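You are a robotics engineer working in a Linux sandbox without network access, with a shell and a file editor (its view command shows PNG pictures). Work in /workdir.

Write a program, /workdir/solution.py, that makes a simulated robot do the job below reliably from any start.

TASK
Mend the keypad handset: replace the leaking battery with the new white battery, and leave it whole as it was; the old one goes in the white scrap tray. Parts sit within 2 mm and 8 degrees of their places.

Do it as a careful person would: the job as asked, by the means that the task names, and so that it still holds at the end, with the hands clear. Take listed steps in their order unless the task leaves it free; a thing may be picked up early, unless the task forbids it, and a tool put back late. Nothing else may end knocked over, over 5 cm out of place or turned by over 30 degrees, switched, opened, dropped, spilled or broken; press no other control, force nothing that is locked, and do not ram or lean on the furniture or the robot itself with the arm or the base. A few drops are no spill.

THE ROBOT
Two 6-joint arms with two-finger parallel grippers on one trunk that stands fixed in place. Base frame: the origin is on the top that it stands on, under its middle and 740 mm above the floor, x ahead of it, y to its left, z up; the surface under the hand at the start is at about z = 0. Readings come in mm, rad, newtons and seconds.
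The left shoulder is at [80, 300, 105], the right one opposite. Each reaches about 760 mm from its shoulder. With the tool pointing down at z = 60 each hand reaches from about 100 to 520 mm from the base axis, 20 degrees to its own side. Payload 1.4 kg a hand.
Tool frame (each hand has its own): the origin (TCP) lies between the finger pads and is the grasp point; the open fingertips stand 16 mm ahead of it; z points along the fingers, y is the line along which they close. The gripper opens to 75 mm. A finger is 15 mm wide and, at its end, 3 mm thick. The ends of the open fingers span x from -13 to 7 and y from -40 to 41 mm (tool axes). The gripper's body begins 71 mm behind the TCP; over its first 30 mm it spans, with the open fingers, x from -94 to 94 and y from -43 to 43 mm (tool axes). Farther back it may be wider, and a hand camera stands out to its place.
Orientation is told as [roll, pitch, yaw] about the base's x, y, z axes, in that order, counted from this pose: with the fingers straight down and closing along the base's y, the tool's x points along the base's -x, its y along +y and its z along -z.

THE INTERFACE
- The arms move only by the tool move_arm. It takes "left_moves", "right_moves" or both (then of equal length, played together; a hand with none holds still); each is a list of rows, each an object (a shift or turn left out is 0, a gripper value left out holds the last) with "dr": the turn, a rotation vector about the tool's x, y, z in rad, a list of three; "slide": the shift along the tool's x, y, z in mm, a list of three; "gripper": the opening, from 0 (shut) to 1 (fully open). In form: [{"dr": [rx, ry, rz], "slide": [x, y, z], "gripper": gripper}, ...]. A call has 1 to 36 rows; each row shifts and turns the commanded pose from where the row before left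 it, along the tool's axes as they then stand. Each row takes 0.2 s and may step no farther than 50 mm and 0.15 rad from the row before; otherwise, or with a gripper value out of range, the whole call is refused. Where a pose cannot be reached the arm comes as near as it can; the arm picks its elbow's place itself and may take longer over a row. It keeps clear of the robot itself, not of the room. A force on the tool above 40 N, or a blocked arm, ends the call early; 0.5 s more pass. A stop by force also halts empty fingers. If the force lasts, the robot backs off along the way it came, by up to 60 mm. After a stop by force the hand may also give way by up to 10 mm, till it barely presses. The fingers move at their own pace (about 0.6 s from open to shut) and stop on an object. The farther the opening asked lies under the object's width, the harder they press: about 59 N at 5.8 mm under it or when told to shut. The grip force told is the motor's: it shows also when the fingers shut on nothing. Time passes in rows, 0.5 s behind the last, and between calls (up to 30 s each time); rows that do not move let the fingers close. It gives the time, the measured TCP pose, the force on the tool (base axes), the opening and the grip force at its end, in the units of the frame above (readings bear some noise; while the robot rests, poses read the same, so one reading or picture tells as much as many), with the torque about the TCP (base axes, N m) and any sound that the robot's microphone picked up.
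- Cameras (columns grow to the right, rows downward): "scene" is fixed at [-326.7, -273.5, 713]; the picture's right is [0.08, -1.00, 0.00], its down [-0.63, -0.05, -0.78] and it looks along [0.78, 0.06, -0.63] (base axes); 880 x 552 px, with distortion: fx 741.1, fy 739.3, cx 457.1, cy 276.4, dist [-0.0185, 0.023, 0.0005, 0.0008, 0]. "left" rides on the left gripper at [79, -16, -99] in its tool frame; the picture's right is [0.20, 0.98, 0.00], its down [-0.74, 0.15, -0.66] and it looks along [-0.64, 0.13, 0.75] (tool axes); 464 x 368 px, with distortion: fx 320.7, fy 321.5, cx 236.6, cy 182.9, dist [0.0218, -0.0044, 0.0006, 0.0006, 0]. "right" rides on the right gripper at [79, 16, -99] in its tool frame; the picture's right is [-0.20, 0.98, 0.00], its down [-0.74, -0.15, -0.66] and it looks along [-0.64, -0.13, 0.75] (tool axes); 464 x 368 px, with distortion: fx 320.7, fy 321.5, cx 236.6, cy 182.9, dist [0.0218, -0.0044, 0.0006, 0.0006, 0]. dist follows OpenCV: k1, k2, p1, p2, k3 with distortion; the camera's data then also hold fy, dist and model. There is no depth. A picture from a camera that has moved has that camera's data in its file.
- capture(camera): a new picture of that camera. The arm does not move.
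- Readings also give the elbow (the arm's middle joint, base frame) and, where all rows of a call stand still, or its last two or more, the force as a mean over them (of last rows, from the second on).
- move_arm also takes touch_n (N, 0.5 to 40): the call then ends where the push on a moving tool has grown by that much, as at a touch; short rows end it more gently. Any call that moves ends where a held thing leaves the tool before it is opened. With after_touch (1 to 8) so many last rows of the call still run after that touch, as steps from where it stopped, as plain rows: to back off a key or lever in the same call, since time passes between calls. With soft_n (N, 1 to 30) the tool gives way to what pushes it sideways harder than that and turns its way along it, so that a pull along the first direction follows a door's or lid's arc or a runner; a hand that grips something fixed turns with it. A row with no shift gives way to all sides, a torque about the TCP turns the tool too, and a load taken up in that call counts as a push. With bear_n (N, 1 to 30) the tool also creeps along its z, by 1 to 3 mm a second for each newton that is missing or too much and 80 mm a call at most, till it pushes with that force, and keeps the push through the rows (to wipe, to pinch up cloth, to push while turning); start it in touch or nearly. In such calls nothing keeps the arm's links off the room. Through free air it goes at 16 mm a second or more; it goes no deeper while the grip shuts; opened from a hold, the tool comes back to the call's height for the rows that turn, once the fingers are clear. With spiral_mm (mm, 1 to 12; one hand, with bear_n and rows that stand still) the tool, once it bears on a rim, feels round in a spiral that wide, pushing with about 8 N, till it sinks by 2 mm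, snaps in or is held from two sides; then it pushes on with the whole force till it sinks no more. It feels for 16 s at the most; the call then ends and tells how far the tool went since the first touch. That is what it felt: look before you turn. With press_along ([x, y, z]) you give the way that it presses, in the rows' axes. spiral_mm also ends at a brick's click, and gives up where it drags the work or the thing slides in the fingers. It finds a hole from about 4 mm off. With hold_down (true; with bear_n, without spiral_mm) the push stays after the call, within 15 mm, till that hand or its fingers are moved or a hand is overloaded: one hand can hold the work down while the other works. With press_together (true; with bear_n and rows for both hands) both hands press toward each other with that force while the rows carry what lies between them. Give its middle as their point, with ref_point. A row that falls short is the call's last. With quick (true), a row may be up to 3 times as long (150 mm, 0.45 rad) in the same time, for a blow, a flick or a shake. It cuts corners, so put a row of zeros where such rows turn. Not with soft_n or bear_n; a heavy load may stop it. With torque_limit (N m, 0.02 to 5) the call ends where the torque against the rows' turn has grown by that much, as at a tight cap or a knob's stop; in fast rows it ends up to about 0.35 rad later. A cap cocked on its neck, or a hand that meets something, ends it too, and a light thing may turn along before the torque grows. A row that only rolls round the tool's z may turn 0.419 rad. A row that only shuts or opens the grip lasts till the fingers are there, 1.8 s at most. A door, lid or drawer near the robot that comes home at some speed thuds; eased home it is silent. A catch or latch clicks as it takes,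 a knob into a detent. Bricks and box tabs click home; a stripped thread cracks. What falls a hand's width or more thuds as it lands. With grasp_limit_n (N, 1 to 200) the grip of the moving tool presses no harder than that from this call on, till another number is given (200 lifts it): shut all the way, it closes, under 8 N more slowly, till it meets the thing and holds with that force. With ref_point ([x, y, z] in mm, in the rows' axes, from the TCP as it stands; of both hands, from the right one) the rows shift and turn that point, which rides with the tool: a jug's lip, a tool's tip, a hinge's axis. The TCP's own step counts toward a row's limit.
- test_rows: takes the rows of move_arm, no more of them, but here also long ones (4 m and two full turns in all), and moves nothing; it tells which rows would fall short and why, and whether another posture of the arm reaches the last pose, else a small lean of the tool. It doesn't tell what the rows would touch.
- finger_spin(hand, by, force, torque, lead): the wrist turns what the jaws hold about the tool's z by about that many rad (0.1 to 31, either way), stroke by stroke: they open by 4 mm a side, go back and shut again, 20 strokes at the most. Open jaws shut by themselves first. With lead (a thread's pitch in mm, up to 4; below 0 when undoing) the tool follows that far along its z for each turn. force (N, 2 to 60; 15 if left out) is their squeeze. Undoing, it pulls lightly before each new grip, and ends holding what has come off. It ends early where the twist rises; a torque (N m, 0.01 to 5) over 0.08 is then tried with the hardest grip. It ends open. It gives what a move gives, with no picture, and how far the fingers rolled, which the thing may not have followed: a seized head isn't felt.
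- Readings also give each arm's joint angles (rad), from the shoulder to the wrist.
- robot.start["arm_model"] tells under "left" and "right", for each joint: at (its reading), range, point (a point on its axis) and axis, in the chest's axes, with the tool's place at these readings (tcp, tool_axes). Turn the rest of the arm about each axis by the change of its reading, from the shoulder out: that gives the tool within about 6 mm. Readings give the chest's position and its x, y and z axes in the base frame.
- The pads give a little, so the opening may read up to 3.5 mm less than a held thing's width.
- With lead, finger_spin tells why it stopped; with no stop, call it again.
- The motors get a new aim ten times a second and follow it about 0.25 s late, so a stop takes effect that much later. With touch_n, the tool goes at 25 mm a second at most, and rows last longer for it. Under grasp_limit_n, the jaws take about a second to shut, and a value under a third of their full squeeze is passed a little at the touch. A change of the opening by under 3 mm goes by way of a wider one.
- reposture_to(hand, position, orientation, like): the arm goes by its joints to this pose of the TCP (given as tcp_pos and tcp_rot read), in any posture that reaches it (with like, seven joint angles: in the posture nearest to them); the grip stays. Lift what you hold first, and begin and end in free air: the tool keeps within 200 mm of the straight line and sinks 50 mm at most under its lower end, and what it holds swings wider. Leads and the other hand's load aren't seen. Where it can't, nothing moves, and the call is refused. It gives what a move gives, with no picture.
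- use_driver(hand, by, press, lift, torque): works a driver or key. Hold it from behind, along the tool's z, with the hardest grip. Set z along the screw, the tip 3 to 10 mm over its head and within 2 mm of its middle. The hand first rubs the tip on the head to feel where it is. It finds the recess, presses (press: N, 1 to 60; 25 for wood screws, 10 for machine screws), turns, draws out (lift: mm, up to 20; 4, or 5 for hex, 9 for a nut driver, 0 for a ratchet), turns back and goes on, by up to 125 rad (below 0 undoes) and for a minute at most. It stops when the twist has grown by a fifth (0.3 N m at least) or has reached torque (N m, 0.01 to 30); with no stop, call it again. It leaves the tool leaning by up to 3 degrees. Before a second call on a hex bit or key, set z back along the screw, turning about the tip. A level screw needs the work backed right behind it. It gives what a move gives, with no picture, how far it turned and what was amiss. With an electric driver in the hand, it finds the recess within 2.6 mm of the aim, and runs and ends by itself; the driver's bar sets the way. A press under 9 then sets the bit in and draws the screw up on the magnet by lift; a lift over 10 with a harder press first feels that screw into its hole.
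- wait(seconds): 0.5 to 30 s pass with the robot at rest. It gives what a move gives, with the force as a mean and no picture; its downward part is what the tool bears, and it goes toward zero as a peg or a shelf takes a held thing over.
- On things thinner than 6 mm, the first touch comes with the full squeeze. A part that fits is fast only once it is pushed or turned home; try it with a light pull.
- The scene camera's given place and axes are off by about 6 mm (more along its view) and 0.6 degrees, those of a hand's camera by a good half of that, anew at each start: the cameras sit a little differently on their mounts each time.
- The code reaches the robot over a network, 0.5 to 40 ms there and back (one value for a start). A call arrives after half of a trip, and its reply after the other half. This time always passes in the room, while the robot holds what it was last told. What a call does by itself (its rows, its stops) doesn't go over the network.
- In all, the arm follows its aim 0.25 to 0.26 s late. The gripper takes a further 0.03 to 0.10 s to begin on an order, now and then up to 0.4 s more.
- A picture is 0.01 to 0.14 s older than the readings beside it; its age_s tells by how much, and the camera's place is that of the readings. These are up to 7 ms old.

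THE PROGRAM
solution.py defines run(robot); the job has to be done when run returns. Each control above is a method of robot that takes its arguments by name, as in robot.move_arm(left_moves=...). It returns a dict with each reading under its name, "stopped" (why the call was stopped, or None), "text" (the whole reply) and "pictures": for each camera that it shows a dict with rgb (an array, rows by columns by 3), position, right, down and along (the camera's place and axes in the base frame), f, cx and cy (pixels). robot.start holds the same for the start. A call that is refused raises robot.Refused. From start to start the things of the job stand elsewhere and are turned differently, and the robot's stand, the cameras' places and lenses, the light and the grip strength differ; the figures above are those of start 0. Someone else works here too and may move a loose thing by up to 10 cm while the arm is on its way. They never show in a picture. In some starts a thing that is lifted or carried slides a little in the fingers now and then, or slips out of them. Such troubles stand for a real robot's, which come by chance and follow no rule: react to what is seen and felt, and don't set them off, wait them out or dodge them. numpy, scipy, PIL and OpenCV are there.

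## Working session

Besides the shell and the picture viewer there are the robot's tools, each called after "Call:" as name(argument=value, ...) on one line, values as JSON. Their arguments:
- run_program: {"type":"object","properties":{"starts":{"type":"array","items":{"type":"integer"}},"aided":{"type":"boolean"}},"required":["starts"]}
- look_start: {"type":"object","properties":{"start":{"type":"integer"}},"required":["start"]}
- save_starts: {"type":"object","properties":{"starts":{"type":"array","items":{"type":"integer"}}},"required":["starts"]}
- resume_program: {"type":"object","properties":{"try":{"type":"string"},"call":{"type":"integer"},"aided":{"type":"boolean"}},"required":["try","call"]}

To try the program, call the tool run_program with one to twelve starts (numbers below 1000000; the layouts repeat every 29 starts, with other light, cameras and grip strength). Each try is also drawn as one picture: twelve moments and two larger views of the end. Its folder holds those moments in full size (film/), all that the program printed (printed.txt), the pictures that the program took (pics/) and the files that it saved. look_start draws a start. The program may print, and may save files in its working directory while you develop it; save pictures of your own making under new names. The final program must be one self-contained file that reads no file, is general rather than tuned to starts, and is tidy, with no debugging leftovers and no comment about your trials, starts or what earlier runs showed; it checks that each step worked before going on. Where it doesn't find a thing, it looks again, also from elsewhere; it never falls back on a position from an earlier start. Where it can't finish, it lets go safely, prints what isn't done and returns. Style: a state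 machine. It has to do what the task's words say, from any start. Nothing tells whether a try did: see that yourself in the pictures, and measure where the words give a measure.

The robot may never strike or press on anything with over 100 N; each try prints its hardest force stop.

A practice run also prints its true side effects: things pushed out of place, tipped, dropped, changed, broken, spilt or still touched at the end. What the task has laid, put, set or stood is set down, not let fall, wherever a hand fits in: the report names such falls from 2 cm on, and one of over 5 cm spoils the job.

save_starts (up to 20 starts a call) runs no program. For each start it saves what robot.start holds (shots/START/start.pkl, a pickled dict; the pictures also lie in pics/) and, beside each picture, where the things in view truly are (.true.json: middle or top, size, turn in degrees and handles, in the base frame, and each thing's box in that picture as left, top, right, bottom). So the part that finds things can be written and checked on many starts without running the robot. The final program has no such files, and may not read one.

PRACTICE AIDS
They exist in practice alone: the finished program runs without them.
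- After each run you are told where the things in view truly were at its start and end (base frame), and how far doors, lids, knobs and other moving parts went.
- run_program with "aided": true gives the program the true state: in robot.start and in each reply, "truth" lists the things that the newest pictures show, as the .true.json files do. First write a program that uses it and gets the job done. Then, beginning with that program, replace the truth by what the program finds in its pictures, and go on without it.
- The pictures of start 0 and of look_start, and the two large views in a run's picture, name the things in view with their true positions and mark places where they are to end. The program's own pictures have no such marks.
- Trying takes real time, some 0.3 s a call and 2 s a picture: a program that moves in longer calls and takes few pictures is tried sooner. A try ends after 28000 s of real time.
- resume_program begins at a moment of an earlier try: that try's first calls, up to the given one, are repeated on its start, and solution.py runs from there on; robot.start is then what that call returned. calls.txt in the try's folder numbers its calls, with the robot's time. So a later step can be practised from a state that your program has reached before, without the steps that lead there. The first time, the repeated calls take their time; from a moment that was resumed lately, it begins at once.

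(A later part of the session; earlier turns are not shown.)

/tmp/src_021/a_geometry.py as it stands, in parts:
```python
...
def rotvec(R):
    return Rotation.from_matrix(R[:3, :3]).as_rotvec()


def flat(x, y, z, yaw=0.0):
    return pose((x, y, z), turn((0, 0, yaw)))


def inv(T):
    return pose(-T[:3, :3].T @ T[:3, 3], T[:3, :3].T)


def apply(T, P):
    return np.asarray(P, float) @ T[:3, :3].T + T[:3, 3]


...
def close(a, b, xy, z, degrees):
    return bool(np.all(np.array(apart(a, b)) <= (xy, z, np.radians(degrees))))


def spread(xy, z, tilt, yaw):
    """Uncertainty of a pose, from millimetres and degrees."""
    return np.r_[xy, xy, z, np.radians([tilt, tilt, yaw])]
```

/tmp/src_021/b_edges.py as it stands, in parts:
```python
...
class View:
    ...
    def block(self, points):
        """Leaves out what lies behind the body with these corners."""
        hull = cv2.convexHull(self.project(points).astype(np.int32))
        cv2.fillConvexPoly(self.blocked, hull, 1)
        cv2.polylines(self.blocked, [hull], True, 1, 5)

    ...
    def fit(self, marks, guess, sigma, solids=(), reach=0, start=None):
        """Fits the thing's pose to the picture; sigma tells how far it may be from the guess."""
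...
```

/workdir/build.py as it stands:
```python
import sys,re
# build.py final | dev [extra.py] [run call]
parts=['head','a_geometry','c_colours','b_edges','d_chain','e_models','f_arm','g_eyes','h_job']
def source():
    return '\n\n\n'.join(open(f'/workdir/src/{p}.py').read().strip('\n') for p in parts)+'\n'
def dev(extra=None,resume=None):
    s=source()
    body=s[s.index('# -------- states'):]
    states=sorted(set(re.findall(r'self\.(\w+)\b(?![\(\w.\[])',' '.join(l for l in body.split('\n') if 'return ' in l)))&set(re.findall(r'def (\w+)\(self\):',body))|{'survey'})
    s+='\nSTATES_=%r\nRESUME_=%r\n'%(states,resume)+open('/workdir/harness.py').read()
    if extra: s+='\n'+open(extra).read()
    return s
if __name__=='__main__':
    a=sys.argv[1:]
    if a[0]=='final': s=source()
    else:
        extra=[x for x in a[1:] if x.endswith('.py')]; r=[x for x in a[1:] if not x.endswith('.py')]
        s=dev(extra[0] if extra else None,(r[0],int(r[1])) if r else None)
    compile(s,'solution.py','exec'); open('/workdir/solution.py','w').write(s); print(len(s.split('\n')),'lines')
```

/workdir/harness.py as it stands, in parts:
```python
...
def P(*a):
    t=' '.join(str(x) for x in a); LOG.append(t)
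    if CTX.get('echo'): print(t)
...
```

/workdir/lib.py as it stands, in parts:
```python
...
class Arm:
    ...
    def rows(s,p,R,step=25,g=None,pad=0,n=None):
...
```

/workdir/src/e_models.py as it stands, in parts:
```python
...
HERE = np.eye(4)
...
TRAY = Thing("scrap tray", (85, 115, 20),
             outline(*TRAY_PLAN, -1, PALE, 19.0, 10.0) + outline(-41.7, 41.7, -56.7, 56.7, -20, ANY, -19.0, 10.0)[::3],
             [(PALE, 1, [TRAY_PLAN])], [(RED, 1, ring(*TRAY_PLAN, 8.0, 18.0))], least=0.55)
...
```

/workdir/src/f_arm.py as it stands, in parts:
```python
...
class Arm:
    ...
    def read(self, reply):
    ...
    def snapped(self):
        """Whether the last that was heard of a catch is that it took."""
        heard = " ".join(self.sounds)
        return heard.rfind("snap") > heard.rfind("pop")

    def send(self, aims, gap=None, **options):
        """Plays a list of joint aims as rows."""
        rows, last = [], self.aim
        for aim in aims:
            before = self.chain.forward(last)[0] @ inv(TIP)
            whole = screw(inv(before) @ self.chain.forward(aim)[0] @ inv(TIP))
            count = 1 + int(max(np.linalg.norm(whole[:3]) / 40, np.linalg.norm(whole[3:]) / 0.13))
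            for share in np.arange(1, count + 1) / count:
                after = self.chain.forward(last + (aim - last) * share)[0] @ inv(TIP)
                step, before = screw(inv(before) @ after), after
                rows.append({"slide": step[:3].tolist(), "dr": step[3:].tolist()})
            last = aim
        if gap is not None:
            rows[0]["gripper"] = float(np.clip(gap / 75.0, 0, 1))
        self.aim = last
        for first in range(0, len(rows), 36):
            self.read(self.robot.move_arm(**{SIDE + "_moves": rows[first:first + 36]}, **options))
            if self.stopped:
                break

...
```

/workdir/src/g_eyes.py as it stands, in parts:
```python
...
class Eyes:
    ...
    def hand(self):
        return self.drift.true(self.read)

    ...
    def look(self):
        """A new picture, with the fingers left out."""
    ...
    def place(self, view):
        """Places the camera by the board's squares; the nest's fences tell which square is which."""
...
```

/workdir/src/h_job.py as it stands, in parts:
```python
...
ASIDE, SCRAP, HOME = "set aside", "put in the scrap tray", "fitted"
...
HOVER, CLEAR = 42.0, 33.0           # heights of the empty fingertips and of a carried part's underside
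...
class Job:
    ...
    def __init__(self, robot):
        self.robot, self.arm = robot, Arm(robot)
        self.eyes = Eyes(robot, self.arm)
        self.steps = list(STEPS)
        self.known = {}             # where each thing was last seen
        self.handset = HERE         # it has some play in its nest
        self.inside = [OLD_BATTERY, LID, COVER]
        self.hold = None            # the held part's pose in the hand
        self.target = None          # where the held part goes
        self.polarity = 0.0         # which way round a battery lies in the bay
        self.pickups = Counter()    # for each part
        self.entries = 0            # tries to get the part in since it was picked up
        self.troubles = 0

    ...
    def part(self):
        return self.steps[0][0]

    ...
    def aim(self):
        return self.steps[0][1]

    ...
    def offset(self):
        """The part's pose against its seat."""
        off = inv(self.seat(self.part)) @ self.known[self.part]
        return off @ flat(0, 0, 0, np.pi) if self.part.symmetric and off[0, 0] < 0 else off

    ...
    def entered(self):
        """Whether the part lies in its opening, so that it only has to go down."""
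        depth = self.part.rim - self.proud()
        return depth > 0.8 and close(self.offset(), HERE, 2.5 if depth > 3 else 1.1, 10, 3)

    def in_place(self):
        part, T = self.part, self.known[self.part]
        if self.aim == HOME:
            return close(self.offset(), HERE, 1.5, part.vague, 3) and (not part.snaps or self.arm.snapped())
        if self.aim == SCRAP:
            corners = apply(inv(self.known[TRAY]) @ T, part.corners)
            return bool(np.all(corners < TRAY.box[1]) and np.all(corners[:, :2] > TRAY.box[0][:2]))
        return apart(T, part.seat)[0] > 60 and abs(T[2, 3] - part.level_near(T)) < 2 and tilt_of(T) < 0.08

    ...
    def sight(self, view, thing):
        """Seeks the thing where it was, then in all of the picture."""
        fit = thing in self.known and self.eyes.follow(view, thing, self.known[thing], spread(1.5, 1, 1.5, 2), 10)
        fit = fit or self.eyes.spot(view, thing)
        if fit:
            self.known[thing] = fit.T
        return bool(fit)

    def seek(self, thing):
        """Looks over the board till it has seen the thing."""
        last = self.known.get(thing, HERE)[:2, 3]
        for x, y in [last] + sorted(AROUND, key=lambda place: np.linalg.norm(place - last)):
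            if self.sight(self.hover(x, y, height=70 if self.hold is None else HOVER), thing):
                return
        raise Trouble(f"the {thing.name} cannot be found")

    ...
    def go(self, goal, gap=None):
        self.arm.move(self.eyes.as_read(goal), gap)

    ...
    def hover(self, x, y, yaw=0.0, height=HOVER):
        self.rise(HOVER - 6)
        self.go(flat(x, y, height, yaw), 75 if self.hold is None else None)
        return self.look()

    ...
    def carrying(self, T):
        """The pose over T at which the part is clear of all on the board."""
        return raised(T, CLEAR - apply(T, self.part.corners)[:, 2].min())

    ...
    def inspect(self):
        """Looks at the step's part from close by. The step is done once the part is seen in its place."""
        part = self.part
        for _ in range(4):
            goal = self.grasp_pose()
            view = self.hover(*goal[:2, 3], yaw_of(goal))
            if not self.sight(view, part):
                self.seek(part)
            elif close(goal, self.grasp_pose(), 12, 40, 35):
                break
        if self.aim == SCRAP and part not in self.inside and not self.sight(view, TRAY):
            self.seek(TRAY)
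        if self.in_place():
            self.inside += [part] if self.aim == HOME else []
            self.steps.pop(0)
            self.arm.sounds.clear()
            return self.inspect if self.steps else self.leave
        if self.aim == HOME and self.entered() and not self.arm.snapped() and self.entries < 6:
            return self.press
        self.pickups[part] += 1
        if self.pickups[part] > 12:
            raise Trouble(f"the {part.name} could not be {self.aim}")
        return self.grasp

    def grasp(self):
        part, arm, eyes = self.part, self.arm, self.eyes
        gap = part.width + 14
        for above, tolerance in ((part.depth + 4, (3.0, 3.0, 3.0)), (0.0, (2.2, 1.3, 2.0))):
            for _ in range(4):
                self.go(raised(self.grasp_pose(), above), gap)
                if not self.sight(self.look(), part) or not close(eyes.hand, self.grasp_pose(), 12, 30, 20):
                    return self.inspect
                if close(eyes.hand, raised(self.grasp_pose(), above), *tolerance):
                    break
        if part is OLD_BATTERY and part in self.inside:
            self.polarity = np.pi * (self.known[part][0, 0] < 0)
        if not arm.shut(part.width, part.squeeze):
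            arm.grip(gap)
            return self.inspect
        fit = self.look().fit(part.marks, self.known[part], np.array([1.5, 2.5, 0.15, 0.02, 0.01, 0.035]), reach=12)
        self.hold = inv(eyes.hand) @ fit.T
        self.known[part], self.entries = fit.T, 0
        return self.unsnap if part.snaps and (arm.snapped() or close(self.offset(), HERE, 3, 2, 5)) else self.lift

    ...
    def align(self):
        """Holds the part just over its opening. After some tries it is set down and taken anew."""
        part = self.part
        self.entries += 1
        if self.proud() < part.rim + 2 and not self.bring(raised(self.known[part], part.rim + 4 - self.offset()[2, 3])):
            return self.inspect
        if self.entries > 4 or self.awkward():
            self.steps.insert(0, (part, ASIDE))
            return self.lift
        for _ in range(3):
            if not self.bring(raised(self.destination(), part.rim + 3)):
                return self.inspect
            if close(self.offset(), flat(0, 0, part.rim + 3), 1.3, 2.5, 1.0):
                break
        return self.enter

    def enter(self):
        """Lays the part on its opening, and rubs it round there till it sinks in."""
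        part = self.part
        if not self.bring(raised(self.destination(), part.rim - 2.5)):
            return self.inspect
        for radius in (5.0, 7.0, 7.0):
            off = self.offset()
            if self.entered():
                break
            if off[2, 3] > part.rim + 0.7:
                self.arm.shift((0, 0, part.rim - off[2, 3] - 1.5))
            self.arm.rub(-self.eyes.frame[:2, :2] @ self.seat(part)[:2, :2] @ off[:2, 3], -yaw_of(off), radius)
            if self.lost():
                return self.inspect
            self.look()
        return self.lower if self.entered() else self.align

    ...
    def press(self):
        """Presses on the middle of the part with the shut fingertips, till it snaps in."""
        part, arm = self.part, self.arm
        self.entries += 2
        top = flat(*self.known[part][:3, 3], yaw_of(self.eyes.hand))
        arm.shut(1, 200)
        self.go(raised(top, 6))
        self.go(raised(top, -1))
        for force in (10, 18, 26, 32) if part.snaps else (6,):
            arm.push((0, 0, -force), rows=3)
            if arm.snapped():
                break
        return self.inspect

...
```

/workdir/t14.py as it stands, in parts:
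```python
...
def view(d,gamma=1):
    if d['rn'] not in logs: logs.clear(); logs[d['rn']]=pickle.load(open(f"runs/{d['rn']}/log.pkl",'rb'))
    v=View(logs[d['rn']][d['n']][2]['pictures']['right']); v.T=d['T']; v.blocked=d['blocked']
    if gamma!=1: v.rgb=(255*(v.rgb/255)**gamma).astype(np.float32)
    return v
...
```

```bash
cd /workdir && sed 's/ hold (.*//' runs/027_start7/trace.txt | cut -c1-150; sed -n 78,92p runs/027_start7/calls.txt
```

```text
    move miss [ 0.49  1.88 -0.13] [ 0.27 -0.27 -0.14] F [-2.9 -0.7 -1.3] gap 33.2
82.9
  look#11 hand (82.47 2.71 33.62 | 0.7 -0.3 0.2) d0.5?
#### 82 85.2
    True [-0.11  0.1  -0.02] [-0.    0.01  0.02] [ 356.7 -143.9  153.2] taken
    True [-0.11  0.09 -0.03] [-0.   -0.01  0.02] [ 356.7 -143.9  153.2] taken
    True [-0.11  0.09 -0.02] [-0.01 -0.01  0.01] [ 356.7 -143.9  153.2] taken
    True [-0.09  0.08 -0.02] [-0.    0.    0.02] [ 356.6 -143.9  153.2] taken
    True [-0.1   0.08 -0.03] [-0.01 -0.    0.01] [ 356.7 -143.9  153.2] taken
    True [-0.1   0.08 -0.01] [-0.01 -0.    0.01] [ 356.7 -143.9  153.2] taken
    True [-0.09  0.08 -0.01] [-0.01  0.    0.01] [ 356.7 -143.9  153.2] taken
    True [-0.09  0.05 -0.02] [ 0.   -0.01  0.01] [ 356.7 -143.9  153.2] taken
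    move miss [ 1.08  0.34 -7.01] [ 0.99 -2.47  0.06] F [-1.9 -1.1 -1.4] gap 33.2
93.6
  look#22 hand (147.63 -0.52 22.35 | 1.5 -2.7 -0.2) d4.5?
#### 150 95.8
    True [-2.8  -0.45 -3.08] [-0.24  0.84  0.03] [ 421.3 -148.1  141.1] taken
    True [-2.61 -0.6  -2.96] [-0.23  0.85 -0.01] [ 420.6 -148.5  140.5] taken
    True [-0.66 -0.04 -0.75] [-0.1   0.26 -0.02] [ 420.7 -148.2  140.7] taken
    True [-0.16  0.05 -0.21] [-0.03  0.09 -0.  ] [ 420.9 -147.4  140.6] taken
    True [-0.16  0.06 -0.18] [-0.04  0.1  -0.01] [ 421.1 -147.9  140.6] taken
    True [-0.15  0.05 -0.18] [-0.03  0.08 -0.  ] [ 421.1 -147.9  140.6] taken
    True [-0.14  0.06 -0.17] [-0.03  0.09 -0.01] [ 421.1 -147.9  140.5] taken
    True [-0.13  0.04 -0.17] [-0.02  0.08 -0.  ] [ 421.1 -147.9  140.5] taken
    move miss [ 0.75  1.26 -1.51] [-0.03  0.13 -0.15] F [5.7 2.  0.5] gap 33.2
101.3
  look#33 hand (84.18 0.67 32.95 | 0.4 0.2 -0.7) d2.7?
#### 82 103.5
    True [7.29 2.21 6.36] [ 0.54 -1.71 -0.01] [ 359.8 -141.3  154.1] taken
    True [6.06 1.84 5.27] [ 0.45 -1.41 -0.01] [ 360.5 -141.5  154.9] taken
    True [4.46 1.31 3.83] [ 0.33 -1.05 -0.01] [ 360.7 -141.4  155.1] taken
    True [2.86 0.81 2.37] [ 0.2  -0.64 -0.02] [ 360.4 -141.5  154.8] taken
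    True [0.54 0.06 0.34] [ 0.03 -0.1  -0.02] [ 359.6 -141.8  153.8] taken
    True [ 0.13 -0.07  0.  ] [ 0.   -0.02 -0.02] [ 359.6 -141.8  153.8] taken
    True [ 0.12 -0.07 -0.  ] [ 0.01 -0.02 -0.01] [ 359.6 -141.8  153.8] taken
    True [ 0.12 -0.07  0.01] [ 0.01 -0.02 -0.01] [ 359.6 -141.8  153.8] taken
    move miss [-1.2   0.39 -0.98] [-0.28  0.3   0.21] F [ 5.2  2.4 -0.3] gap 33.2
111.5
  look#44 hand (8.79 1.92 33.03 | 0.5 0.1 -0.2) d0.8
#### 10 113.8
    True [ 0.14 -0.06 -0.  ] [-0.01  0.   -0.02] [ 283.  -140.2  154. ] taken
    True [ 0.12 -0.06  0.  ] [-0.01  0.   -0.02] [ 283.  -140.3  153.9] taken
    True [ 0.12 -0.06  0.01] [-0.01  0.01 -0.02] [ 283.  -140.3  153.9] taken
    True [ 0.12 -0.05  0.01] [-0.01  0.01 -0.02] [ 283.  -140.3  153.9] taken
    True [ 0.11 -0.05  0.  ] [-0.01  0.01 -0.02] [ 283.  -140.3  153.9] taken
    True [ 0.12 -0.04  0.01] [-0.01  0.02 -0.02] [ 283.  -140.3  153.9] taken
    True [ 0.11 -0.04  0.  ] [-0.01  0.01 -0.01] [ 283.  -140.3  153.9] taken
    True [ 0.11 -0.04  0.02] [-0.    0.02 -0.02] [ 283.  -140.3  153.9] taken
    move miss [0.29 0.79 1.99] [ 0.12 -0.35 -0.02] F [-7.3 -1.7 -1.8] gap 33.2
118.8
  look#55 hand (100.79 2.12 35.17 | 0.9 -0.7 0.0) d0.8?
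#### 100 121.0
    True [-0.13  0.1  -0.01] [-0.    0.    0.01] [ 374.7 -144.8  154.5] taken
    True [-0.12  0.09 -0.01] [-0.    0.01  0.01] [ 374.8 -144.8  154.5] taken
    True [-0.1   0.08 -0.  ] [-0.    0.01  0.01] [ 374.8 -144.7  154.5] taken
    True [-0.11  0.09  0.01] [-0.01  0.02  0.01] [ 374.8 -144.7  154.5] taken
    True [-0.1   0.1   0.01] [-0.01  0.02  0.  ] [ 374.8 -144.7  154.5] taken
    True [-0.1   0.08  0.01] [-0.    0.02  0.  ] [ 374.8 -144.7  154.5] taken
    True [-0.09  0.09  0.  ] [-0.01  0.03  0.01] [ 374.8 -144.7  154.5] taken
    True [-0.1   0.07 -0.  ] [-0.   -0.01  0.01] [ 374.8 -144.7  154.5] taken
78 82.9 s move_arm
79 83.0 s capture
80 83.0 s capture
81 83.1 s capture
82 83.2 s capture
83 83.3 s capture
84 83.4 s capture
85 83.5 s capture
86 83.6 s capture
87 85.2 s wait
88 85.2 s capture
89 93.6 s move_arm
90 93.6 s capture
91 93.7 s capture
92 93.8 s capture
```

```bash
cd /workdir && python - <<'E'
p='/workdir/src/f_arm.py'; s=open(p).read()
s=s.replace('''            count = 1 + int(max(np.linalg.norm(whole[:3]) / 40, np.linalg.norm(whole[3:]) / 0.13))
''','''            count = 1 + int(max(np.linalg.norm(whole[:3]) / 40, np.linalg.norm(whole[3:]) / 0.13,
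                                abs(aim - last)[2] / CTX.get("elbow", 9)))
''')
open('/workdir/f_arm_keep.py','w').write(open(p).read()); open(p,'w').write(s)
E
cat > x4.py <<'E'
def experiment(j):
    for lim in (9,0.05,0.025):
        CTX['elbow']=lim
        for x in (20,82,120,155,82,155,20):
            j.go(j.carrying(flat(x,1,10))@inv(j.hold)); r=j.robot.capture(camera='right')
            j.arm.read(j.robot.wait(seconds=1.5)); j.look(); base=j.eyes.hand
            import copy
            drift=copy.deepcopy(j.eyes.drift); real=j.eyes.robot
            class F: 
                def capture(s,**k): return r
            j.eyes.robot=F(); v=j.eyes.look(); v.block(apply(j.eyes.hand@j.hold,j.part.corners)); j.eyes.place(v); j.eyes.robot=real
            P('####',lim,x,v.placed,(j.eyes.hand-base)[:3,3],np.degrees(rotvec(j.eyes.hand@inv(base))),j.arm.q[2].round(2))
            j.eyes.drift=drift
E
python build.py dev x4.py 025_start7 77; cp f_arm_keep.py src/f_arm.py
```

```text
1439 lines
```

Call:
resume_program(try="025_start7", call=77)

```text
start 7: the program ran to its end; ended at 206 s after 85 calls; force stops 0; side effects: kp worn is still touched; picture: runs/028_start7/film.png
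truly, at the start (base frame, mm): new white battery middle [220.0, -240.0, 19.0], turned 0.0 degrees; green battery cover middle [375.0, -160.0, 23.0], turned 0.0 degrees; scrap top [510.0, -160.0, 13.0], turned 0.0 degrees; red work board middle [360.0, -180.0, 8.0], turned 0.0 degrees; keypad handset middle [360.0, -160.0, 19.0], turned 0.0 degrees; battery change leaflet middle [411.0, 123.0, 133.0], turned -6.0 degrees; white scrap tray middle [510.0, -160.0, 19.0], turned 0.0 degrees; yellow polishing cloth middle [789.0, 108.0, 16.0]
truly, at the end (base frame, mm): yellow sealing lid middle [220.0, -150.0, 18.0], turned 0.0 degrees; green battery cover middle [375.0, -240.0, 15.0], turned 0.0 degrees; leaking battery middle [381.0, -160.0, 46.0], turned 0.0 degrees; scrap top [510.0, -160.0, 13.0], turned 0.0 degrees; keypad handset middle [360.0, -160.0, 19.0], turned 0.0 degrees; red work board middle [360.0, -180.0, 8.0], turned 0.0 degrees; white scrap tray middle [510.0, -160.0, 19.0], turned 0.0 degrees; battery change leaflet middle [411.0, 123.0, 133.0], turned -6.0 degrees; yellow polishing cloth middle [789.0, 108.0, 16.0]
calls 85 pics 42 real 194 t 206.3 states 0 grasps 0
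```

```bash
cd /workdir && grep -E "####|look#" runs/028_start7/trace.txt | sed 's/ hold (.*//' | paste - - | cut -c1-170
```

```text
  look#4 hand (18.95 3.26 35.36 | 0.8 -0.2 0.6) d1.7	#### 9 20 True [-0.11  0.05 -0.02] [-0.01  0.01  0.01] 1.58
  look#8 hand (83.65 -0.37 34.08 | 1.0 -0.2 -0.3) d1.5?	#### 9 82 True [-0.19  0.41  0.06] [-0.02 -0.01  0.07] 1.21
  look#12 hand (119.45 1.27 30.77 | 0.9 -0.4 -0.4) d0.8?	#### 9 120 True [-0.52 -0.03 -0.93] [-0.02  0.12  0.02] 0.92
  look#16 hand (155.40 -0.41 25.70 | 1.6 -4.8 -0.5) d4.6?	#### 9 155 True [-1.13 -0.14 -1.11] [-0.11  0.41 -0.01] 0.7
  look#20 hand (83.82 0.74 34.21 | 0.3 -0.5 -0.5) d3.1?	#### 9 82 True [7.78 2.42 6.81] [ 0.55 -1.69 -0.02] 1.2
  look#24 hand (155.24 2.07 28.77 | 1.6 -5.0 -0.4) d4.0?	#### 9 155 True [-7.97 -1.7  -9.62] [-0.67  2.35  0.04] 0.7
  look#28 hand (18.57 1.06 34.86 | 0.0 1.6 -0.4) d1.8	#### 9 20 True [1.75 0.55 1.22] [ 0.12 -0.35 -0.02] 1.54
  look#32 hand (20.13 1.55 29.96 | 0.4 -0.9 -0.1) d1.1	#### 0.05 20 True [ 0.08 -0.06 -0.  ] [ 0.    0.01 -0.02] 1.6
  look#36 hand (84.08 2.18 33.47 | -0.2 -1.6 -0.0) d1.6?	#### 0.05 82 True [-0.14  0.14 -0.02] [0.02 0.02 0.01] 1.23
  look#40 hand (121.51 0.03 32.18 | -0.6 -2.0 -0.6) d0.4?	#### 0.05 120 True [-0.35  0.02 -0.06] [ 0.01 -0.03  0.02] 0.94
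  look#44 hand (156.39 0.38 26.45 | 0.7 -4.9 -0.6) d4.6?	#### 0.05 155 True [-1.09 -0.21 -1.92] [-0.13  0.42  0.  ] 0.65
  look#48 hand (82.54 0.37 33.61 | 0.0 0.7 -0.3) d3.4?	#### 0.05 82 True [ 0.05 -0.17  0.53] [-0.01  0.   -0.02] 1.18
  look#52 hand (154.44 1.31 29.85 | 1.5 -4.5 -0.3) d4.6?	#### 0.05 155 True [-0.2   0.34 -0.06] [-0.02  0.05  0.04] 0.64
  look#56 hand (19.78 0.13 33.14 | 0.4 -0.7 -0.5) d1.1	#### 0.05 20 True [ 0.09 -0.07 -0.  ] [ 0.02 -0.   -0.01] 1.59
  look#60 hand (20.45 1.28 34.91 | 0.6 -0.5 0.0) d1.7	#### 0.025 20 True [-0.09 -0.02  0.02] [-0.  0. -0.] 1.58
  look#64 hand (83.28 1.09 33.56 | 0.4 -0.5 -0.1) d1.1?	#### 0.025 82 True [ 0.54  0.32 -0.03] [ 0.11 -0.37  0.01] 1.21
  look#68 hand (119.68 0.53 33.78 | 0.5 -0.9 -0.3) d0.5?	#### 0.025 120 True [ 0.42  0.28 -0.8 ] [ 0.02 -0.09  0.01] 0.92
  look#72 hand (155.46 0.10 31.37 | 1.8 -5.5 -0.6) d3.0?	#### 0.025 155 True [-1.   -0.06 -0.15] [-0.09  0.3  -0.01] 0.73
  look#76 hand (82.75 -1.49 32.29 | -0.3 -0.2 -0.5) d2.7?	#### 0.025 82 True [ 0.12 -0.08 -0.07] [-0.01  0.02 -0.02] 1.21
  look#80 hand (162.77 4.84 28.50 | 2.0 -6.3 -0.3) d4.0?	#### 0.025 155 True [-0.08  0.21 -0.1 ] [-0.08  0.2  -0.03] 0.61
  look#85 hand (21.20 0.38 34.41 | 0.2 -0.2 -0.2) d1.3	#### 0.025 20 True [ 0.14 -0.08 -0.01] [ 0.01  0.01 -0.01] 1.57
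```

```bash
cd /workdir && python - <<'E'
def sub(p,a,b):
    p='/workdir/src/'+p+'.py'; s=open(p).read(); assert s.count(a)==1,(p,a,s.count(a)); open(p,'w').write(s.replace(a,b))
sub('f_arm','''        """Plays a list of joint aims as rows."""''','''        """Plays a list of joint aims as rows. The straighter the elbow, the slower, or the hand would trail its reading."""''')
sub('f_arm','''            count = 1 + int(max(np.linalg.norm(whole[:3]) / 40, np.linalg.norm(whole[3:]) / 0.13))
''','''            count = 1 + int(max(np.linalg.norm(whole[:3]) / 40, np.linalg.norm(whole[3:]) / 0.13,
                                abs(aim[2] - last[2]) / (0.01 + 0.055 * aim[2] ** 2)))
''')
sub('h_job','''        self.entries = 0            # tries to get the part in since it was picked up
''','''        self.tries = Counter()      # to enter and to press the part since it was picked up
        self.heights = {}           # at which each part seemed to lie while the handset was whole
''')
sub('h_job','''    def in_place(self):
        part, T = self.part, self.known[self.part]
        if self.aim == HOME:
            return close(self.offset(), HERE, 1.5, part.vague, 3) and (not part.snaps or self.arm.snapped())
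''','''    def in_place(self, view):
        """Whether the step's part is where it should be. One that snaps has done so, and is as low as it was."""
        part, T = self.part, self.known[self.part]
        height = view.fit(part.marks, T, spread(2, 3, 1.5, 2), reach=4).T[2, 3]
        if part in self.inside:
            self.heights.setdefault(part, height)
        if self.aim == HOME:
            fast = not part.snaps or (self.arm.snapped() and height < self.heights[part] + 0.5)
            return fast and close(self.offset(), HERE, 1.7, 1.8, 3)
''')
sub('h_job','''            if self.sight(self.hover(x, y, height=70 if self.hold is None else HOVER), thing):
                return
''','''            view = self.hover(x, y, height=70 if self.hold is None else HOVER)
            if self.sight(view, thing):
                return view
''')
sub('h_job','''        self.go(flat(x, y, height, yaw), 75 if self.hold is None else None)
''','''        self.go(flat(min(x, 130), y, height, yaw), 75 if self.hold is None else None)
''')
sub('h_job','''            self.seek(TRAY)
        if self.in_place():''','''            view = self.seek(TRAY)
            self.sight(view, part)
        if self.in_place(view):''')
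sub('h_job','''not self.arm.snapped() and self.entries < 6:''','''not self.arm.snapped() and self.tries["press"] < 3:''')
sub('h_job','''        self.known[part], self.entries = fit.T, 0''','''        self.known[part], self.tries = fit.T, Counter()''')
sub('h_job','''        self.entries += 1
''','''        self.tries["enter"] += 1
''')
sub('h_job','''if self.entries > 4 or''','''if self.tries["enter"] > 6 or''')
sub('h_job','''        self.entries += 2
''','''        self.tries["press"] += 1
''')
sub('h_job','''            if self.entered():
                break
            if off[2, 3]''','''            if self.entered() or np.hypot(*off[:2, 3]) > 3.2:
                break
            if off[2, 3]''')
E
python build.py dev
```

```text
1433 lines
```

Call:
run_program(starts=[40,41,42,43,44,45,46,47,48,49,50,51])

```text
start 40: the program ran to its end; ended at 251 s after 225 calls; force stops 0; side effects: none; picture: runs/029_start40/film.png
truly, at the start (base frame, mm): new white battery middle [220.0, -240.0, 19.0], turned 0.0 degrees; green battery cover middle [375.0, -160.0, 23.0], turned 0.0 degrees; scrap top [510.0, -160.0, 13.0], turned 0.0 degrees; red work board middle [360.0, -180.0, 8.0], turned 0.0 degrees; keypad handset middle [360.0, -160.0, 19.0], turned 0.0 degrees; battery change leaflet middle [365.0, 125.0, 133.0], turned -7.0 degrees; white scrap tray middle [510.0, -160.0, 19.0], turned 0.0 degrees; yellow polishing cloth middle [789.0, 108.0, 16.0]
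truly, at the end (base frame, mm): green battery cover middle [374.0, -160.0, 23.0], turned 0.0 degrees; leaking battery middle [502.0, -189.0, 16.0], turned 0.0 degrees; scrap top [510.0, -160.0, 13.0], turned 0.0 degrees; white scrap tray middle [510.0, -160.0, 19.0], turned 0.0 degrees; keypad handset middle [360.0, -160.0, 19.0], turned 0.0 degrees; red work board middle [360.0, -180.0, 8.0], turned 0.0 degrees; battery change leaflet middle [365.0, 125.0, 133.0], turned -7.0 degrees; yellow polishing cloth middle [789.0, 108.0, 16.0]
calls 225 pics 91 real 569 t 251.1 states 61 grasps 7

start 41: the program ran to its end; ended at 192 s after 184 calls; force stops 0; side effects: none; picture: runs/029_start41/film.png
truly, at the start (base frame, mm): new white battery middle [220.0, -240.0, 19.0], turned 0.0 degrees; green battery cover middle [375.0, -160.0, 23.0], turned 0.0 degrees; scrap top [510.0, -160.0, 13.0], turned 0.0 degrees; red work board middle [360.0, -180.0, 8.0], turned 0.0 degrees; keypad handset middle [360.0, -160.0, 19.0], turned 0.0 degrees; battery change leaflet middle [358.0, 117.0, 133.0], turned 3.0 degrees; white scrap tray middle [510.0, -160.0, 19.0], turned 0.0 degrees
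truly, at the end (base frame, mm): green battery cover middle [374.0, -160.0, 23.0], turned 0.0 degrees; leaking battery middle [510.0, -161.0, 16.0], turned -1.0 degrees; scrap top [510.0, -160.0, 13.0], turned 0.0 degrees; white scrap tray middle [510.0, -160.0, 19.0], turned 0.0 degrees; keypad handset middle [360.0, -160.0, 19.0], turned 1.0 degrees; red work board middle [360.0, -180.0, 8.0], turned 0.0 degrees; battery change leaflet middle [358.0, 117.0, 133.0], turned 3.0 degrees; yellow polishing cloth middle [789.0, 108.0, 16.0]
calls 184 pics 73 real 466 t 191.9 states 51 grasps 6

start 42: the program ran to its end; ended at 187 s after 187 calls; force stops 0; side effects: none; picture: runs/029_start42/film.png
truly, at the start (base frame, mm): new white battery middle [220.0, -240.0, 19.0], turned 0.0 degrees; green battery cover middle [375.0, -160.0, 23.0], turned 0.0 degrees; scrap top [357.0, -278.0, 13.0], turned -159.0 degrees; white scrap tray middle [357.0, -278.0, 19.0], turned -159.0 degrees; battery change leaflet middle [342.0, 159.0, 133.0], turned 4.0 degrees; red work board middle [360.0, -180.0, 8.0], turned 0.0 degrees; keypad handset middle [360.0, -160.0, 19.0], turned 0.0 degrees; yellow polishing cloth middle [789.0, 108.0, 16.0]
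truly, at the end (base frame, mm): green battery cover middle [375.0, -160.0, 23.0], turned 0.0 degrees; leaking battery middle [357.0, -277.0, 16.0], turned 0.0 degrees; scrap top [357.0, -278.0, 13.0], turned -159.0 degrees; white scrap tray middle [357.0, -278.0, 19.0], turned -159.0 degrees; battery change leaflet middle [342.0, 159.0, 133.0], turned 4.0 degrees; red work board middle [360.0, -180.0, 8.0], turned 0.0 degrees; keypad handset middle [360.0, -160.0, 19.0], turned 0.0 degrees; yellow polishing cloth middle [789.0, 108.0, 16.0]
calls 187 pics 74 real 446 t 187.2 states 51 grasps 6

start 43: the program ran to its end; ended at 233 s after 207 calls; force stops 0; side effects: none; picture: runs/029_start43/film.png
truly, at the start (base frame, mm): new white battery middle [220.0, -240.0, 19.0], turned 0.0 degrees; green battery cover middle [375.0, -160.0, 23.0], turned 0.0 degrees; scrap top [510.0, -160.0, 13.0], turned 0.0 degrees; battery change leaflet middle [361.0, 148.0, 133.0], turned -10.0 degrees; red work board middle [360.0, -180.0, 8.0], turned 0.0 degrees; keypad handset middle [360.0, -160.0, 19.0], turned 0.0 degrees; white scrap tray middle [510.0, -160.0, 19.0], turned 0.0 degrees; grey work board middle [625.0, 70.0, -156.0], turned 0.0 degrees; yellow polishing cloth middle [789.0, 108.0, 16.0]
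truly, at the end (base frame, mm): green battery cover middle [374.0, -160.0, 23.0], turned 0.0 degrees; leaking battery middle [517.0, -131.0, 16.0], turned -1.0 degrees; scrap top [510.0, -160.0, 13.0], turned 0.0 degrees; white scrap tray middle [510.0, -160.0, 19.0], turned 0.0 degrees; battery change leaflet middle [361.0, 148.0, 133.0], turned -10.0 degrees; keypad handset middle [360.0, -160.0, 19.0], turned 0.0 degrees; red work board middle [360.0, -180.0, 8.0], turned 0.0 degrees; grey work board middle [625.0, 70.0, -156.0], turned 0.0 degrees; yellow polishing cloth middle [789.0, 108.0, 16.0]
calls 207 pics 85 real 519 t 232.6 states 53 grasps 6

start 44: the program ran to its end; ended at 204 s after 182 calls; force stops 0; side effects: none; picture: runs/029_start44/film.png
truly, at the start (base frame, mm): new white battery middle [220.0, -240.0, 19.0], turned 0.0 degrees; green battery cover middle [375.0, -160.0, 23.0], turned 0.0 degrees; scrap top [510.0, -160.0, 13.0], turned 0.0 degrees; red work board middle [360.0, -180.0, 8.0], turned 0.0 degrees; keypad handset middle [360.0, -160.0, 19.0], turned 0.0 degrees; battery change leaflet middle [378.0, 130.0, 133.0], turned 3.0 degrees; white scrap tray middle [510.0, -160.0, 19.0], turned 0.0 degrees
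truly, at the end (base frame, mm): green battery cover middle [375.0, -160.0, 23.0], turned 0.0 degrees; leaking battery middle [501.0, -132.0, 16.0], turned 0.0 degrees; scrap top [510.0, -160.0, 13.0], turned 0.0 degrees; white scrap tray middle [510.0, -160.0, 19.0], turned 0.0 degrees; battery change leaflet middle [378.0, 130.0, 133.0], turned 3.0 degrees; keypad handset middle [360.0, -160.0, 19.0], turned 0.0 degrees; red work board middle [360.0, -180.0, 8.0], turned 0.0 degrees; yellow polishing cloth middle [789.0, 108.0, 16.0]
calls 182 pics 74 real 481 t 204.3 states 49 grasps 6

start 45: the program ran to its end; ended at 218 s after 209 calls; force stops 0; side effects: none; picture: runs/029_start45/film.png
truly, at the start (base frame, mm): new white battery middle [220.0, -240.0, 19.0], turned 0.0 degrees; green battery cover middle [375.0, -160.0, 23.0], turned 0.0 degrees; scrap top [510.0, -160.0, 13.0], turned 0.0 degrees; red work board middle [360.0, -180.0, 8.0], turned 0.0 degrees; keypad handset middle [360.0, -160.0, 19.0], turned 0.0 degrees; battery change leaflet middle [343.0, 115.0, 133.0], turned 6.0 degrees; white scrap tray middle [510.0, -160.0, 19.0], turned 0.0 degrees; yellow polishing cloth middle [789.0, 108.0, 16.0]
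truly, at the end (base frame, mm): green battery cover middle [374.0, -160.0, 23.0], turned -1.0 degrees; leaking battery middle [508.0, -161.0, 16.0], turned 1.0 degrees; scrap top [510.0, -162.0, 13.0], turned 0.0 degrees; white scrap tray middle [510.0, -162.0, 19.0], turned 0.0 degrees; keypad handset middle [360.0, -160.0, 19.0], turned 0.0 degrees; red work board middle [360.0, -180.0, 8.0], turned 0.0 degrees; battery change leaflet middle [343.0, 115.0, 133.0], turned 6.0 degrees; yellow polishing cloth middle [789.0, 108.0, 16.0]
calls 209 pics 85 real 530 t 218.3 states 55 grasps 6

start 46: the program ran to its end; ended at 207 s after 206 calls; force stops 0; side effects: none; picture: runs/029_start46/film.png
truly, at the start (base frame, mm): new white battery middle [220.0, -240.0, 19.0], turned 0.0 degrees; green battery cover middle [375.0, -160.0, 23.0], turned 0.0 degrees; scrap top [510.0, -160.0, 13.0], turned 0.0 degrees; battery change leaflet middle [387.0, 139.0, 133.0], turned 11.0 degrees; red work board middle [360.0, -180.0, 8.0], turned 0.0 degrees; keypad handset middle [360.0, -160.0, 19.0], turned 0.0 degrees; white scrap tray middle [510.0, -160.0, 19.0], turned 0.0 degrees; yellow polishing cloth middle [789.0, 108.0, 16.0]
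truly, at the end (base frame, mm): green battery cover middle [375.0, -160.0, 23.0], turned 0.0 degrees; leaking battery middle [511.0, -161.0, 16.0], turned 0.0 degrees; scrap top [510.0, -160.0, 13.0], turned 0.0 degrees; white scrap tray middle [510.0, -160.0, 19.0], turned 0.0 degrees; battery change leaflet middle [387.0, 139.0, 133.0], turned 11.0 degrees; keypad handset middle [360.0, -160.0, 19.0], turned 0.0 degrees; red work board middle [360.0, -180.0, 8.0], turned 0.0 degrees; yellow polishing cloth middle [789.0, 108.0, 16.0]
calls 206 pics 81 real 496 t 207.0 states 59 grasps 7

start 47: the program ran to its end; ended at 217 s after 209 calls; force stops 0; side effects: none; picture: runs/029_start47/film.png
truly, at the start (base frame, mm): new white battery middle [220.0, -240.0, 19.0], turned 0.0 degrees; green battery cover middle [375.0, -160.0, 23.0], turned 0.0 degrees; scrap top [510.0, -160.0, 13.0], turned 0.0 degrees; red work board middle [360.0, -180.0, 8.0], turned 0.0 degrees; battery change leaflet middle [341.0, 146.0, 133.0], turned 5.0 degrees; keypad handset middle [360.0, -160.0, 19.0], turned 0.0 degrees; white scrap tray middle [510.0, -160.0, 19.0], turned 0.0 degrees; yellow polishing cloth middle [789.0, 108.0, 16.0]
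truly, at the end (base frame, mm): green battery cover middle [375.0, -160.0, 23.0], turned 0.0 degrees; leaking battery middle [508.0, -159.0, 16.0], turned 0.0 degrees; scrap top [510.0, -160.0, 13.0], turned 0.0 degrees; white scrap tray middle [510.0, -160.0, 19.0], turned 0.0 degrees; battery change leaflet middle [341.0, 146.0, 133.0], turned 5.0 degrees; keypad handset middle [360.0, -160.0, 19.0], turned 0.0 degrees; red work board middle [360.0, -180.0, 8.0], turned 0.0 degrees; yellow polishing cloth middle [789.0, 108.0, 16.0]
calls 209 pics 84 real 500 t 216.6 states 57 grasps 7

start 48: the program ran to its end; ended at 216 s after 203 calls; force stops 0; side effects: none; picture: runs/029_start48/film.png
truly, at the start (base frame, mm): new white battery middle [220.0, -240.0, 19.0], turned 0.0 degrees; green battery cover middle [375.0, -160.0, 23.0], turned 0.0 degrees; scrap top [510.0, -160.0, 13.0], turned 0.0 degrees; battery change leaflet middle [342.0, 152.0, 133.0], turned 3.0 degrees; red work board middle [360.0, -180.0, 8.0], turned 0.0 degrees; keypad handset middle [360.0, -160.0, 19.0], turned 0.0 degrees; white scrap tray middle [510.0, -160.0, 19.0], turned 0.0 degrees; yellow polishing cloth middle [789.0, 108.0, 16.0]
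truly, at the end (base frame, mm): green battery cover middle [374.0, -160.0, 23.0], turned 0.0 degrees; leaking battery middle [501.0, -179.0, 16.0], turned -1.0 degrees; scrap top [510.0, -160.0, 13.0], turned 0.0 degrees; white scrap tray middle [510.0, -160.0, 19.0], turned 0.0 degrees; battery change leaflet middle [342.0, 152.0, 133.0], turned 3.0 degrees; keypad handset middle [360.0, -160.0, 19.0], turned 0.0 degrees; red work board middle [360.0, -180.0, 8.0], turned 0.0 degrees; yellow polishing cloth middle [789.0, 108.0, 16.0]
calls 203 pics 79 real 508 t 216.3 states 59 grasps 7

start 49: the program ran to its end; ended at 189 s after 174 calls; force stops 0; side effects: none; picture: runs/029_start49/film.png
truly, at the start (base frame, mm): new white battery middle [220.0, -240.0, 19.0], turned 0.0 degrees; green battery cover middle [375.0, -160.0, 23.0], turned 0.0 degrees; scrap top [510.0, -160.0, 13.0], turned 0.0 degrees; red work board middle [360.0, -180.0, 8.0], turned 0.0 degrees; keypad handset middle [360.0, -160.0, 19.0], turned 0.0 degrees; battery change leaflet middle [342.0, 134.0, 133.0], turned -10.0 degrees; white scrap tray middle [510.0, -160.0, 19.0], turned 0.0 degrees; yellow polishing cloth middle [789.0, 108.0, 16.0]
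truly, at the end (base frame, mm): green battery cover middle [375.0, -160.0, 23.0], turned 0.0 degrees; leaking battery middle [512.0, -159.0, 16.0], turned 0.0 degrees; scrap top [510.0, -160.0, 13.0], turned 0.0 degrees; white scrap tray middle [510.0, -160.0, 19.0], turned 0.0 degrees; keypad handset middle [360.0, -160.0, 19.0], turned 0.0 degrees; battery change leaflet middle [342.0, 134.0, 133.0], turned -10.0 degrees; red work board middle [360.0, -180.0, 8.0], turned 0.0 degrees; yellow polishing cloth middle [789.0, 108.0, 16.0]
calls 174 pics 68 real 433 t 189.0 states 51 grasps 6

start 50: the program ran to its end; ended at 203 s after 190 calls; force stops 0; side effects: none; picture: runs/029_start50/film.png
truly, at the start (base frame, mm): new white battery middle [220.0, -240.0, 19.0], turned 0.0 degrees; green battery cover middle [375.0, -160.0, 23.0], turned 0.0 degrees; scrap top [510.0, -160.0, 13.0], turned 0.0 degrees; red work board middle [360.0, -180.0, 8.0], turned 0.0 degrees; battery change leaflet middle [358.0, 134.0, 133.0], turned 8.0 degrees; keypad handset middle [360.0, -160.0, 19.0], turned 0.0 degrees; white scrap tray middle [510.0, -160.0, 19.0], turned 0.0 degrees; yellow polishing cloth middle [789.0, 108.0, 16.0]
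truly, at the end (base frame, mm): green battery cover middle [374.0, -160.0, 23.0], turned 0.0 degrees; leaking battery middle [510.0, -160.0, 16.0], turned 0.0 degrees; scrap top [510.0, -160.0, 13.0], turned 0.0 degrees; white scrap tray middle [510.0, -160.0, 19.0], turned 0.0 degrees; keypad handset middle [360.0, -160.0, 19.0], turned 0.0 degrees; battery change leaflet middle [358.0, 134.0, 133.0], turned 8.0 degrees; red work board middle [360.0, -180.0, 8.0], turned 0.0 degrees; yellow polishing cloth middle [789.0, 108.0, 16.0]
calls 190 pics 76 real 485 t 203.4 states 53 grasps 6

start 51: the program ran to its end; ended at 206 s after 192 calls; force stops 0; side effects: none; picture: runs/029_start51/film.png
truly, at the start (base frame, mm): new white battery middle [220.0, -240.0, 19.0], turned 0.0 degrees; green battery cover middle [375.0, -160.0, 23.0], turned 0.0 degrees; scrap top [510.0, -160.0, 13.0], turned 0.0 degrees; red work board middle [360.0, -180.0, 8.0], turned 0.0 degrees; keypad handset middle [360.0, -160.0, 19.0], turned 0.0 degrees; battery change leaflet middle [418.0, 146.0, 133.0], turned -10.0 degrees; white scrap tray middle [510.0, -160.0, 19.0], turned 0.0 degrees
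truly, at the end (base frame, mm): green battery cover middle [374.0, -160.0, 23.0], turned 0.0 degrees; leaking battery middle [512.0, -159.0, 16.0], turned 0.0 degrees; scrap top [510.0, -160.0, 13.0], turned 0.0 degrees; white scrap tray middle [510.0, -160.0, 19.0], turned 0.0 degrees; keypad handset middle [360.0, -160.0, 19.0], turned 0.0 degrees; red work board middle [360.0, -180.0, 8.0], turned 0.0 degrees; battery change leaflet middle [418.0, 146.0, 133.0], turned -10.0 degrees; yellow polishing cloth middle [789.0, 108.0, 16.0]
calls 192 pics 76 real 465 t 206.0 states 51 grasps 6
```

```bash
cd /workdir; for s in 40 43 44 48; do echo "--- $s"; awk '/^== /{on=($0~/scrap tray/ && $0!~/grasp|lift/) || $0~/survey/} on' runs/029_start$s/trace.txt | grep -v "move miss" | grep -E "look#|tray|grip" | sed 's/ hold (.*//; s/leaking battery put in the scrap tray//' | cut -c1-150 | awk '/== survey/{s=1} /== inspect/{s=0} !(s && /look#/)' | head -24; done
```

```text
--- 40
  look#7 hand (-7.34 -101.13 68.61 | -1.1 -0.6 -0.5) d2.3
    sight scrap tray False None 0.33/110 0.32/110 0.33/110 0.53/81 0.53/81 0.54/80
  look#9 hand (-147.65 -35.87 70.32 | -0.0 -0.7 -0.3) d0.9
    sight scrap tray False None 0.46/71 0.46/70 0.46/70
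  look#11 hand (-7.83 58.00 68.91 | -0.4 -0.4 -0.3) d3.4
    sight scrap tray False None 0.57/86 0.55/83 0.57/84 0.10/61 0.08/61 0.07/60
  look#13 hand (114.14 -1.79 71.50 | 2.3 -8.0 -0.3) d1.0?
    sight scrap tray True (150.84 -0.50 20.01 | -0.0 -0.0 -0.1) 0.91/165 0.91/165 0.87/164 0.15/177 0.15/177 0.14/177 0.17/53 0.17/52
== inspect [] call 66 t=77.8
  look#68 hand (14.15 0.77 42.76 | 0.2 -0.3 -0.1) d1.4
== carry [] call 76 t=87.1
  look#78 hand (81.81 1.06 34.19 | 0.5 -0.2 0.3) d2.0?
    sight scrap tray False (150.84 -0.50 20.01 | -0.0 -0.0 -0.1) 0.89/64 0.76/66 0.80/65 0.89/64 0.76/66
  look#80 hand (151.42 -0.79 34.24 | 3.2 -8.3 -0.1) d2.2?
    sight scrap tray True (150.44 0.03 20.56 | -0.3 -0.3 -0.0) 0.94/134 0.71/134
== set_down [] call 80 t=93.2
  look#82 hand (150.03 -1.31 17.48 | 2.5 -6.3 -0.4) d2.1?
    sight scrap tray True (150.55 0.09 20.55 | -0.3 -0.3 -0.0) 0.86/149 0.66/149
  look#84 hand (148.76 0.63 7.28 | 2.0 -4.6 -0.1) d0.3?
    sight scrap tray True (150.58 0.09 20.55 | -0.3 -0.4 -0.0) 0.87/143 0.75/144
    grip (46,)  (149.39 0.52 8.17 | 2.0 -4.8 -0.2) F [-3.2 -1.5 -0.3] gap 46.1
== inspect [] call 85 t=99.1
  look#88 hand (130.00 1.08 39.89 | 1.9 -6.4 -0.6) d0.7?
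    sight scrap tray True (151.07 0.48 18.88 | 0.2 0.6 0.1) 0.92/143 0.66/143
--- 43
  look#7 hand (-10.21 -98.69 70.83 | -0.3 1.1 0.1) d3.5
    sight scrap tray False None 0.36/90 0.36/90 0.36/90
  look#9 hand (-144.61 -38.57 71.47 | -0.2 -0.7 0.3) d4.4
    sight scrap tray False None 0.53/57 0.54/56 0.54/56
  look#11 hand (-6.62 62.04 67.88 | -0.5 -0.1 0.2) d2.2
    sight scrap tray False None 0.54/80 0.56/80 0.51/80 0.09/67 0.20/64 0.17/64
  look#13 hand (114.75 0.91 69.87 | 1.8 -5.6 -0.1) d2.4?
    sight scrap tray True (151.15 0.54 18.19 | -0.1 0.9 -0.1) 0.91/161 0.91/161 0.13/177 0.17/175 0.27/173
== inspect [] call 66 t=74.1
  look#68 hand (13.73 0.82 42.50 | -0.1 -0.3 0.1) d1.2
== carry [] call 76 t=82.7
  look#78 hand (85.59 -2.13 34.54 | 1.3 -0.2 -0.3) d1.1?
    sight scrap tray False (151.15 0.54 18.19 | -0.1 0.9 -0.1) 0.96/67 0.81/70 0.00/0 0.00/0 0.00/0
  look#80 hand (148.68 -0.12 32.21 | 2.9 -5.8 -0.1) d1.5?
    sight scrap tray True (150.88 0.52 18.89 | 0.1 0.1 0.1) 1.00/128 0.71/128
== set_down [] call 80 t=88.4
  look#82 hand (150.32 -1.40 10.72 | 1.6 -3.4 -0.1) d1.8?
    sight scrap tray True (150.76 0.41 19.20 | 0.2 0.2 0.1) 0.99/143 0.70/144
  look#84 hand (150.82 -0.85 6.00 | 1.5 -3.0 -0.0) d0.5?
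    sight scrap tray True (150.75 0.44 19.27 | 0.2 0.1 0.1) 0.94/142 0.74/142
    grip (46,)  (152.01 -1.03 6.20 | 1.5 -3.0 -0.1) F [-0.5  0.4  0.3] gap 46.3
== inspect [] call 85 t=93.1
  look#88 hand (129.42 -0.21 38.85 | 1.0 -3.3 -0.4) d1.0?
    sight scrap tray True (150.87 0.45 18.76 | 0.4 0.7 0.2) 0.87/140 0.65/140
--- 44
  look#7 hand (-8.34 -100.57 68.55 | -0.2 -0.7 -0.3) d2.6
    sight scrap tray False None 0.31/108 0.33/109 0.33/109 0.53/80 0.52/81 0.52/81
  look#9 hand (-146.64 -33.97 69.92 | 0.8 -0.8 -0.1) d1.4
    sight scrap tray False None 0.53/75 0.53/74 0.53/74
  look#11 hand (-6.42 59.75 67.63 | 0.4 -0.3 -0.6) d3.5
    sight scrap tray False None 0.56/80 0.65/77 0.65/77 0.21/71 0.21/73 0.19/72
  look#13 hand (111.50 -0.27 71.31 | 2.5 -7.8 -0.3) d1.8?
    sight scrap tray True (150.90 -0.24 20.03 | -0.0 -0.0 -0.1) 0.91/162 0.91/162 0.84/161 0.19/177 0.19/177 0.16/174 0.32/76 0.36/75
== inspect [] call 73 t=81.7
  look#75 hand (13.38 1.38 41.43 | 0.1 -0.3 0.2) d1.7
== carry [] call 83 t=90.8
  look#85 hand (82.61 2.17 36.08 | 0.0 -0.2 0.5) d2.5?
    sight scrap tray False (150.90 -0.24 20.03 | -0.0 -0.0 -0.1) 0.96/67 0.84/70 0.03/58 0.03/29 0.03/29
  look#87 hand (149.14 -0.78 36.89 | 2.3 -7.9 -0.2) d2.2?
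    sight scrap tray True (150.70 -0.06 20.06 | -0.0 -0.0 0.1) 0.94/135 0.94/135
== set_down [] call 87 t=97.2
  look#89 hand (154.57 0.43 13.66 | 1.9 -6.8 0.2) d1.4?
    sight scrap tray True (150.77 0.03 20.07 | -0.0 0.0 0.2) 0.85/150 0.81/150
  look#91 hand (153.87 0.29 8.09 | 1.8 -6.5 -0.1) d0.7?
    sight scrap tray True (150.80 0.02 20.07 | -0.0 0.0 0.2) 0.83/149 0.88/149
    grip (46,)  (152.35 -0.39 5.48 | 1.7 -6.1 0.0) F [0.5 0.1 1. ] gap 46.0
== inspect [] call 92 t=102.6
  look#95 hand (128.47 -0.38 37.70 | 2.1 -6.3 -0.8) d1.6?
    sight scrap tray False (150.80 0.02 20.07 | -0.0 0.0 0.2) 0.88/142 0.61/142 0.34/151 0.34/151 0.34/151
--- 48
  look#7 hand (-10.78 -94.47 72.19 | 1.9 -0.1 -0.3) d7.8
    sight scrap tray False None 0.28/99 0.28/97 0.28/97 0.49/72 0.49/72 0.47/72
  look#9 hand (-147.53 -37.94 71.95 | -0.0 -0.4 -0.1) d4.1
    sight scrap tray False None 0.38/89 0.38/87 0.38/87
  look#11 hand (-7.13 60.62 71.63 | 0.9 -0.5 -0.1) d3.6
    sight scrap tray False None 0.76/74 0.78/73 0.75/73 0.18/61 0.15/61 0.20/59
  look#13 hand (114.01 -0.39 71.03 | 0.8 -2.7 0.1) d2.6?
    sight scrap tray True (150.78 -0.24 20.02 | -0.0 -0.0 -0.1) 0.90/159 0.90/159 0.99/159 0.26/167 0.28/170 0.28/170 0.23/64 0.27/64
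== inspect [] call 67 t=77.1
  look#69 hand (12.68 1.63 41.35 | -0.0 0.2 0.2) d1.3
== carry [] call 77 t=86.5
  look#79 hand (83.44 -1.25 33.51 | 0.1 -0.3 0.3) d0.4?
    sight scrap tray False (150.78 -0.24 20.02 | -0.0 -0.0 -0.1) 0.94/65 0.76/66
  look#81 hand (158.48 2.30 30.80 | 1.6 -5.3 -0.1) d5.2?
    sight scrap tray True (150.51 -0.07 20.07 | -0.0 0.0 -0.0) 0.95/117 0.97/117
== set_down [] call 81 t=93.4
  look#83 hand (157.86 2.32 6.79 | 1.1 -3.1 0.1) d3.3?
    sight scrap tray True (150.31 -0.07 20.49 | -0.0 -0.1 0.0) 0.86/145 0.62/144
  look#85 hand (160.76 3.10 8.52 | 1.5 -3.8 -0.1) d2.6?
    sight scrap tray True (150.29 -0.11 20.52 | 0.1 -0.0 0.0) 0.84/140 0.60/140
    grip (46,)  (164.82 4.52 8.23 | 1.7 -4.5 -0.0) F [-2.1 -1.4 -1.2] gap 46.1
== inspect [] call 86 t=98.6
  look#89 hand (125.59 -0.94 41.50 | 0.7 -0.3 -0.9) d2.6?
    sight scrap tray True (150.71 0.11 20.01 | -0.0 -0.0 0.1) 0.89/135 0.87/135
```

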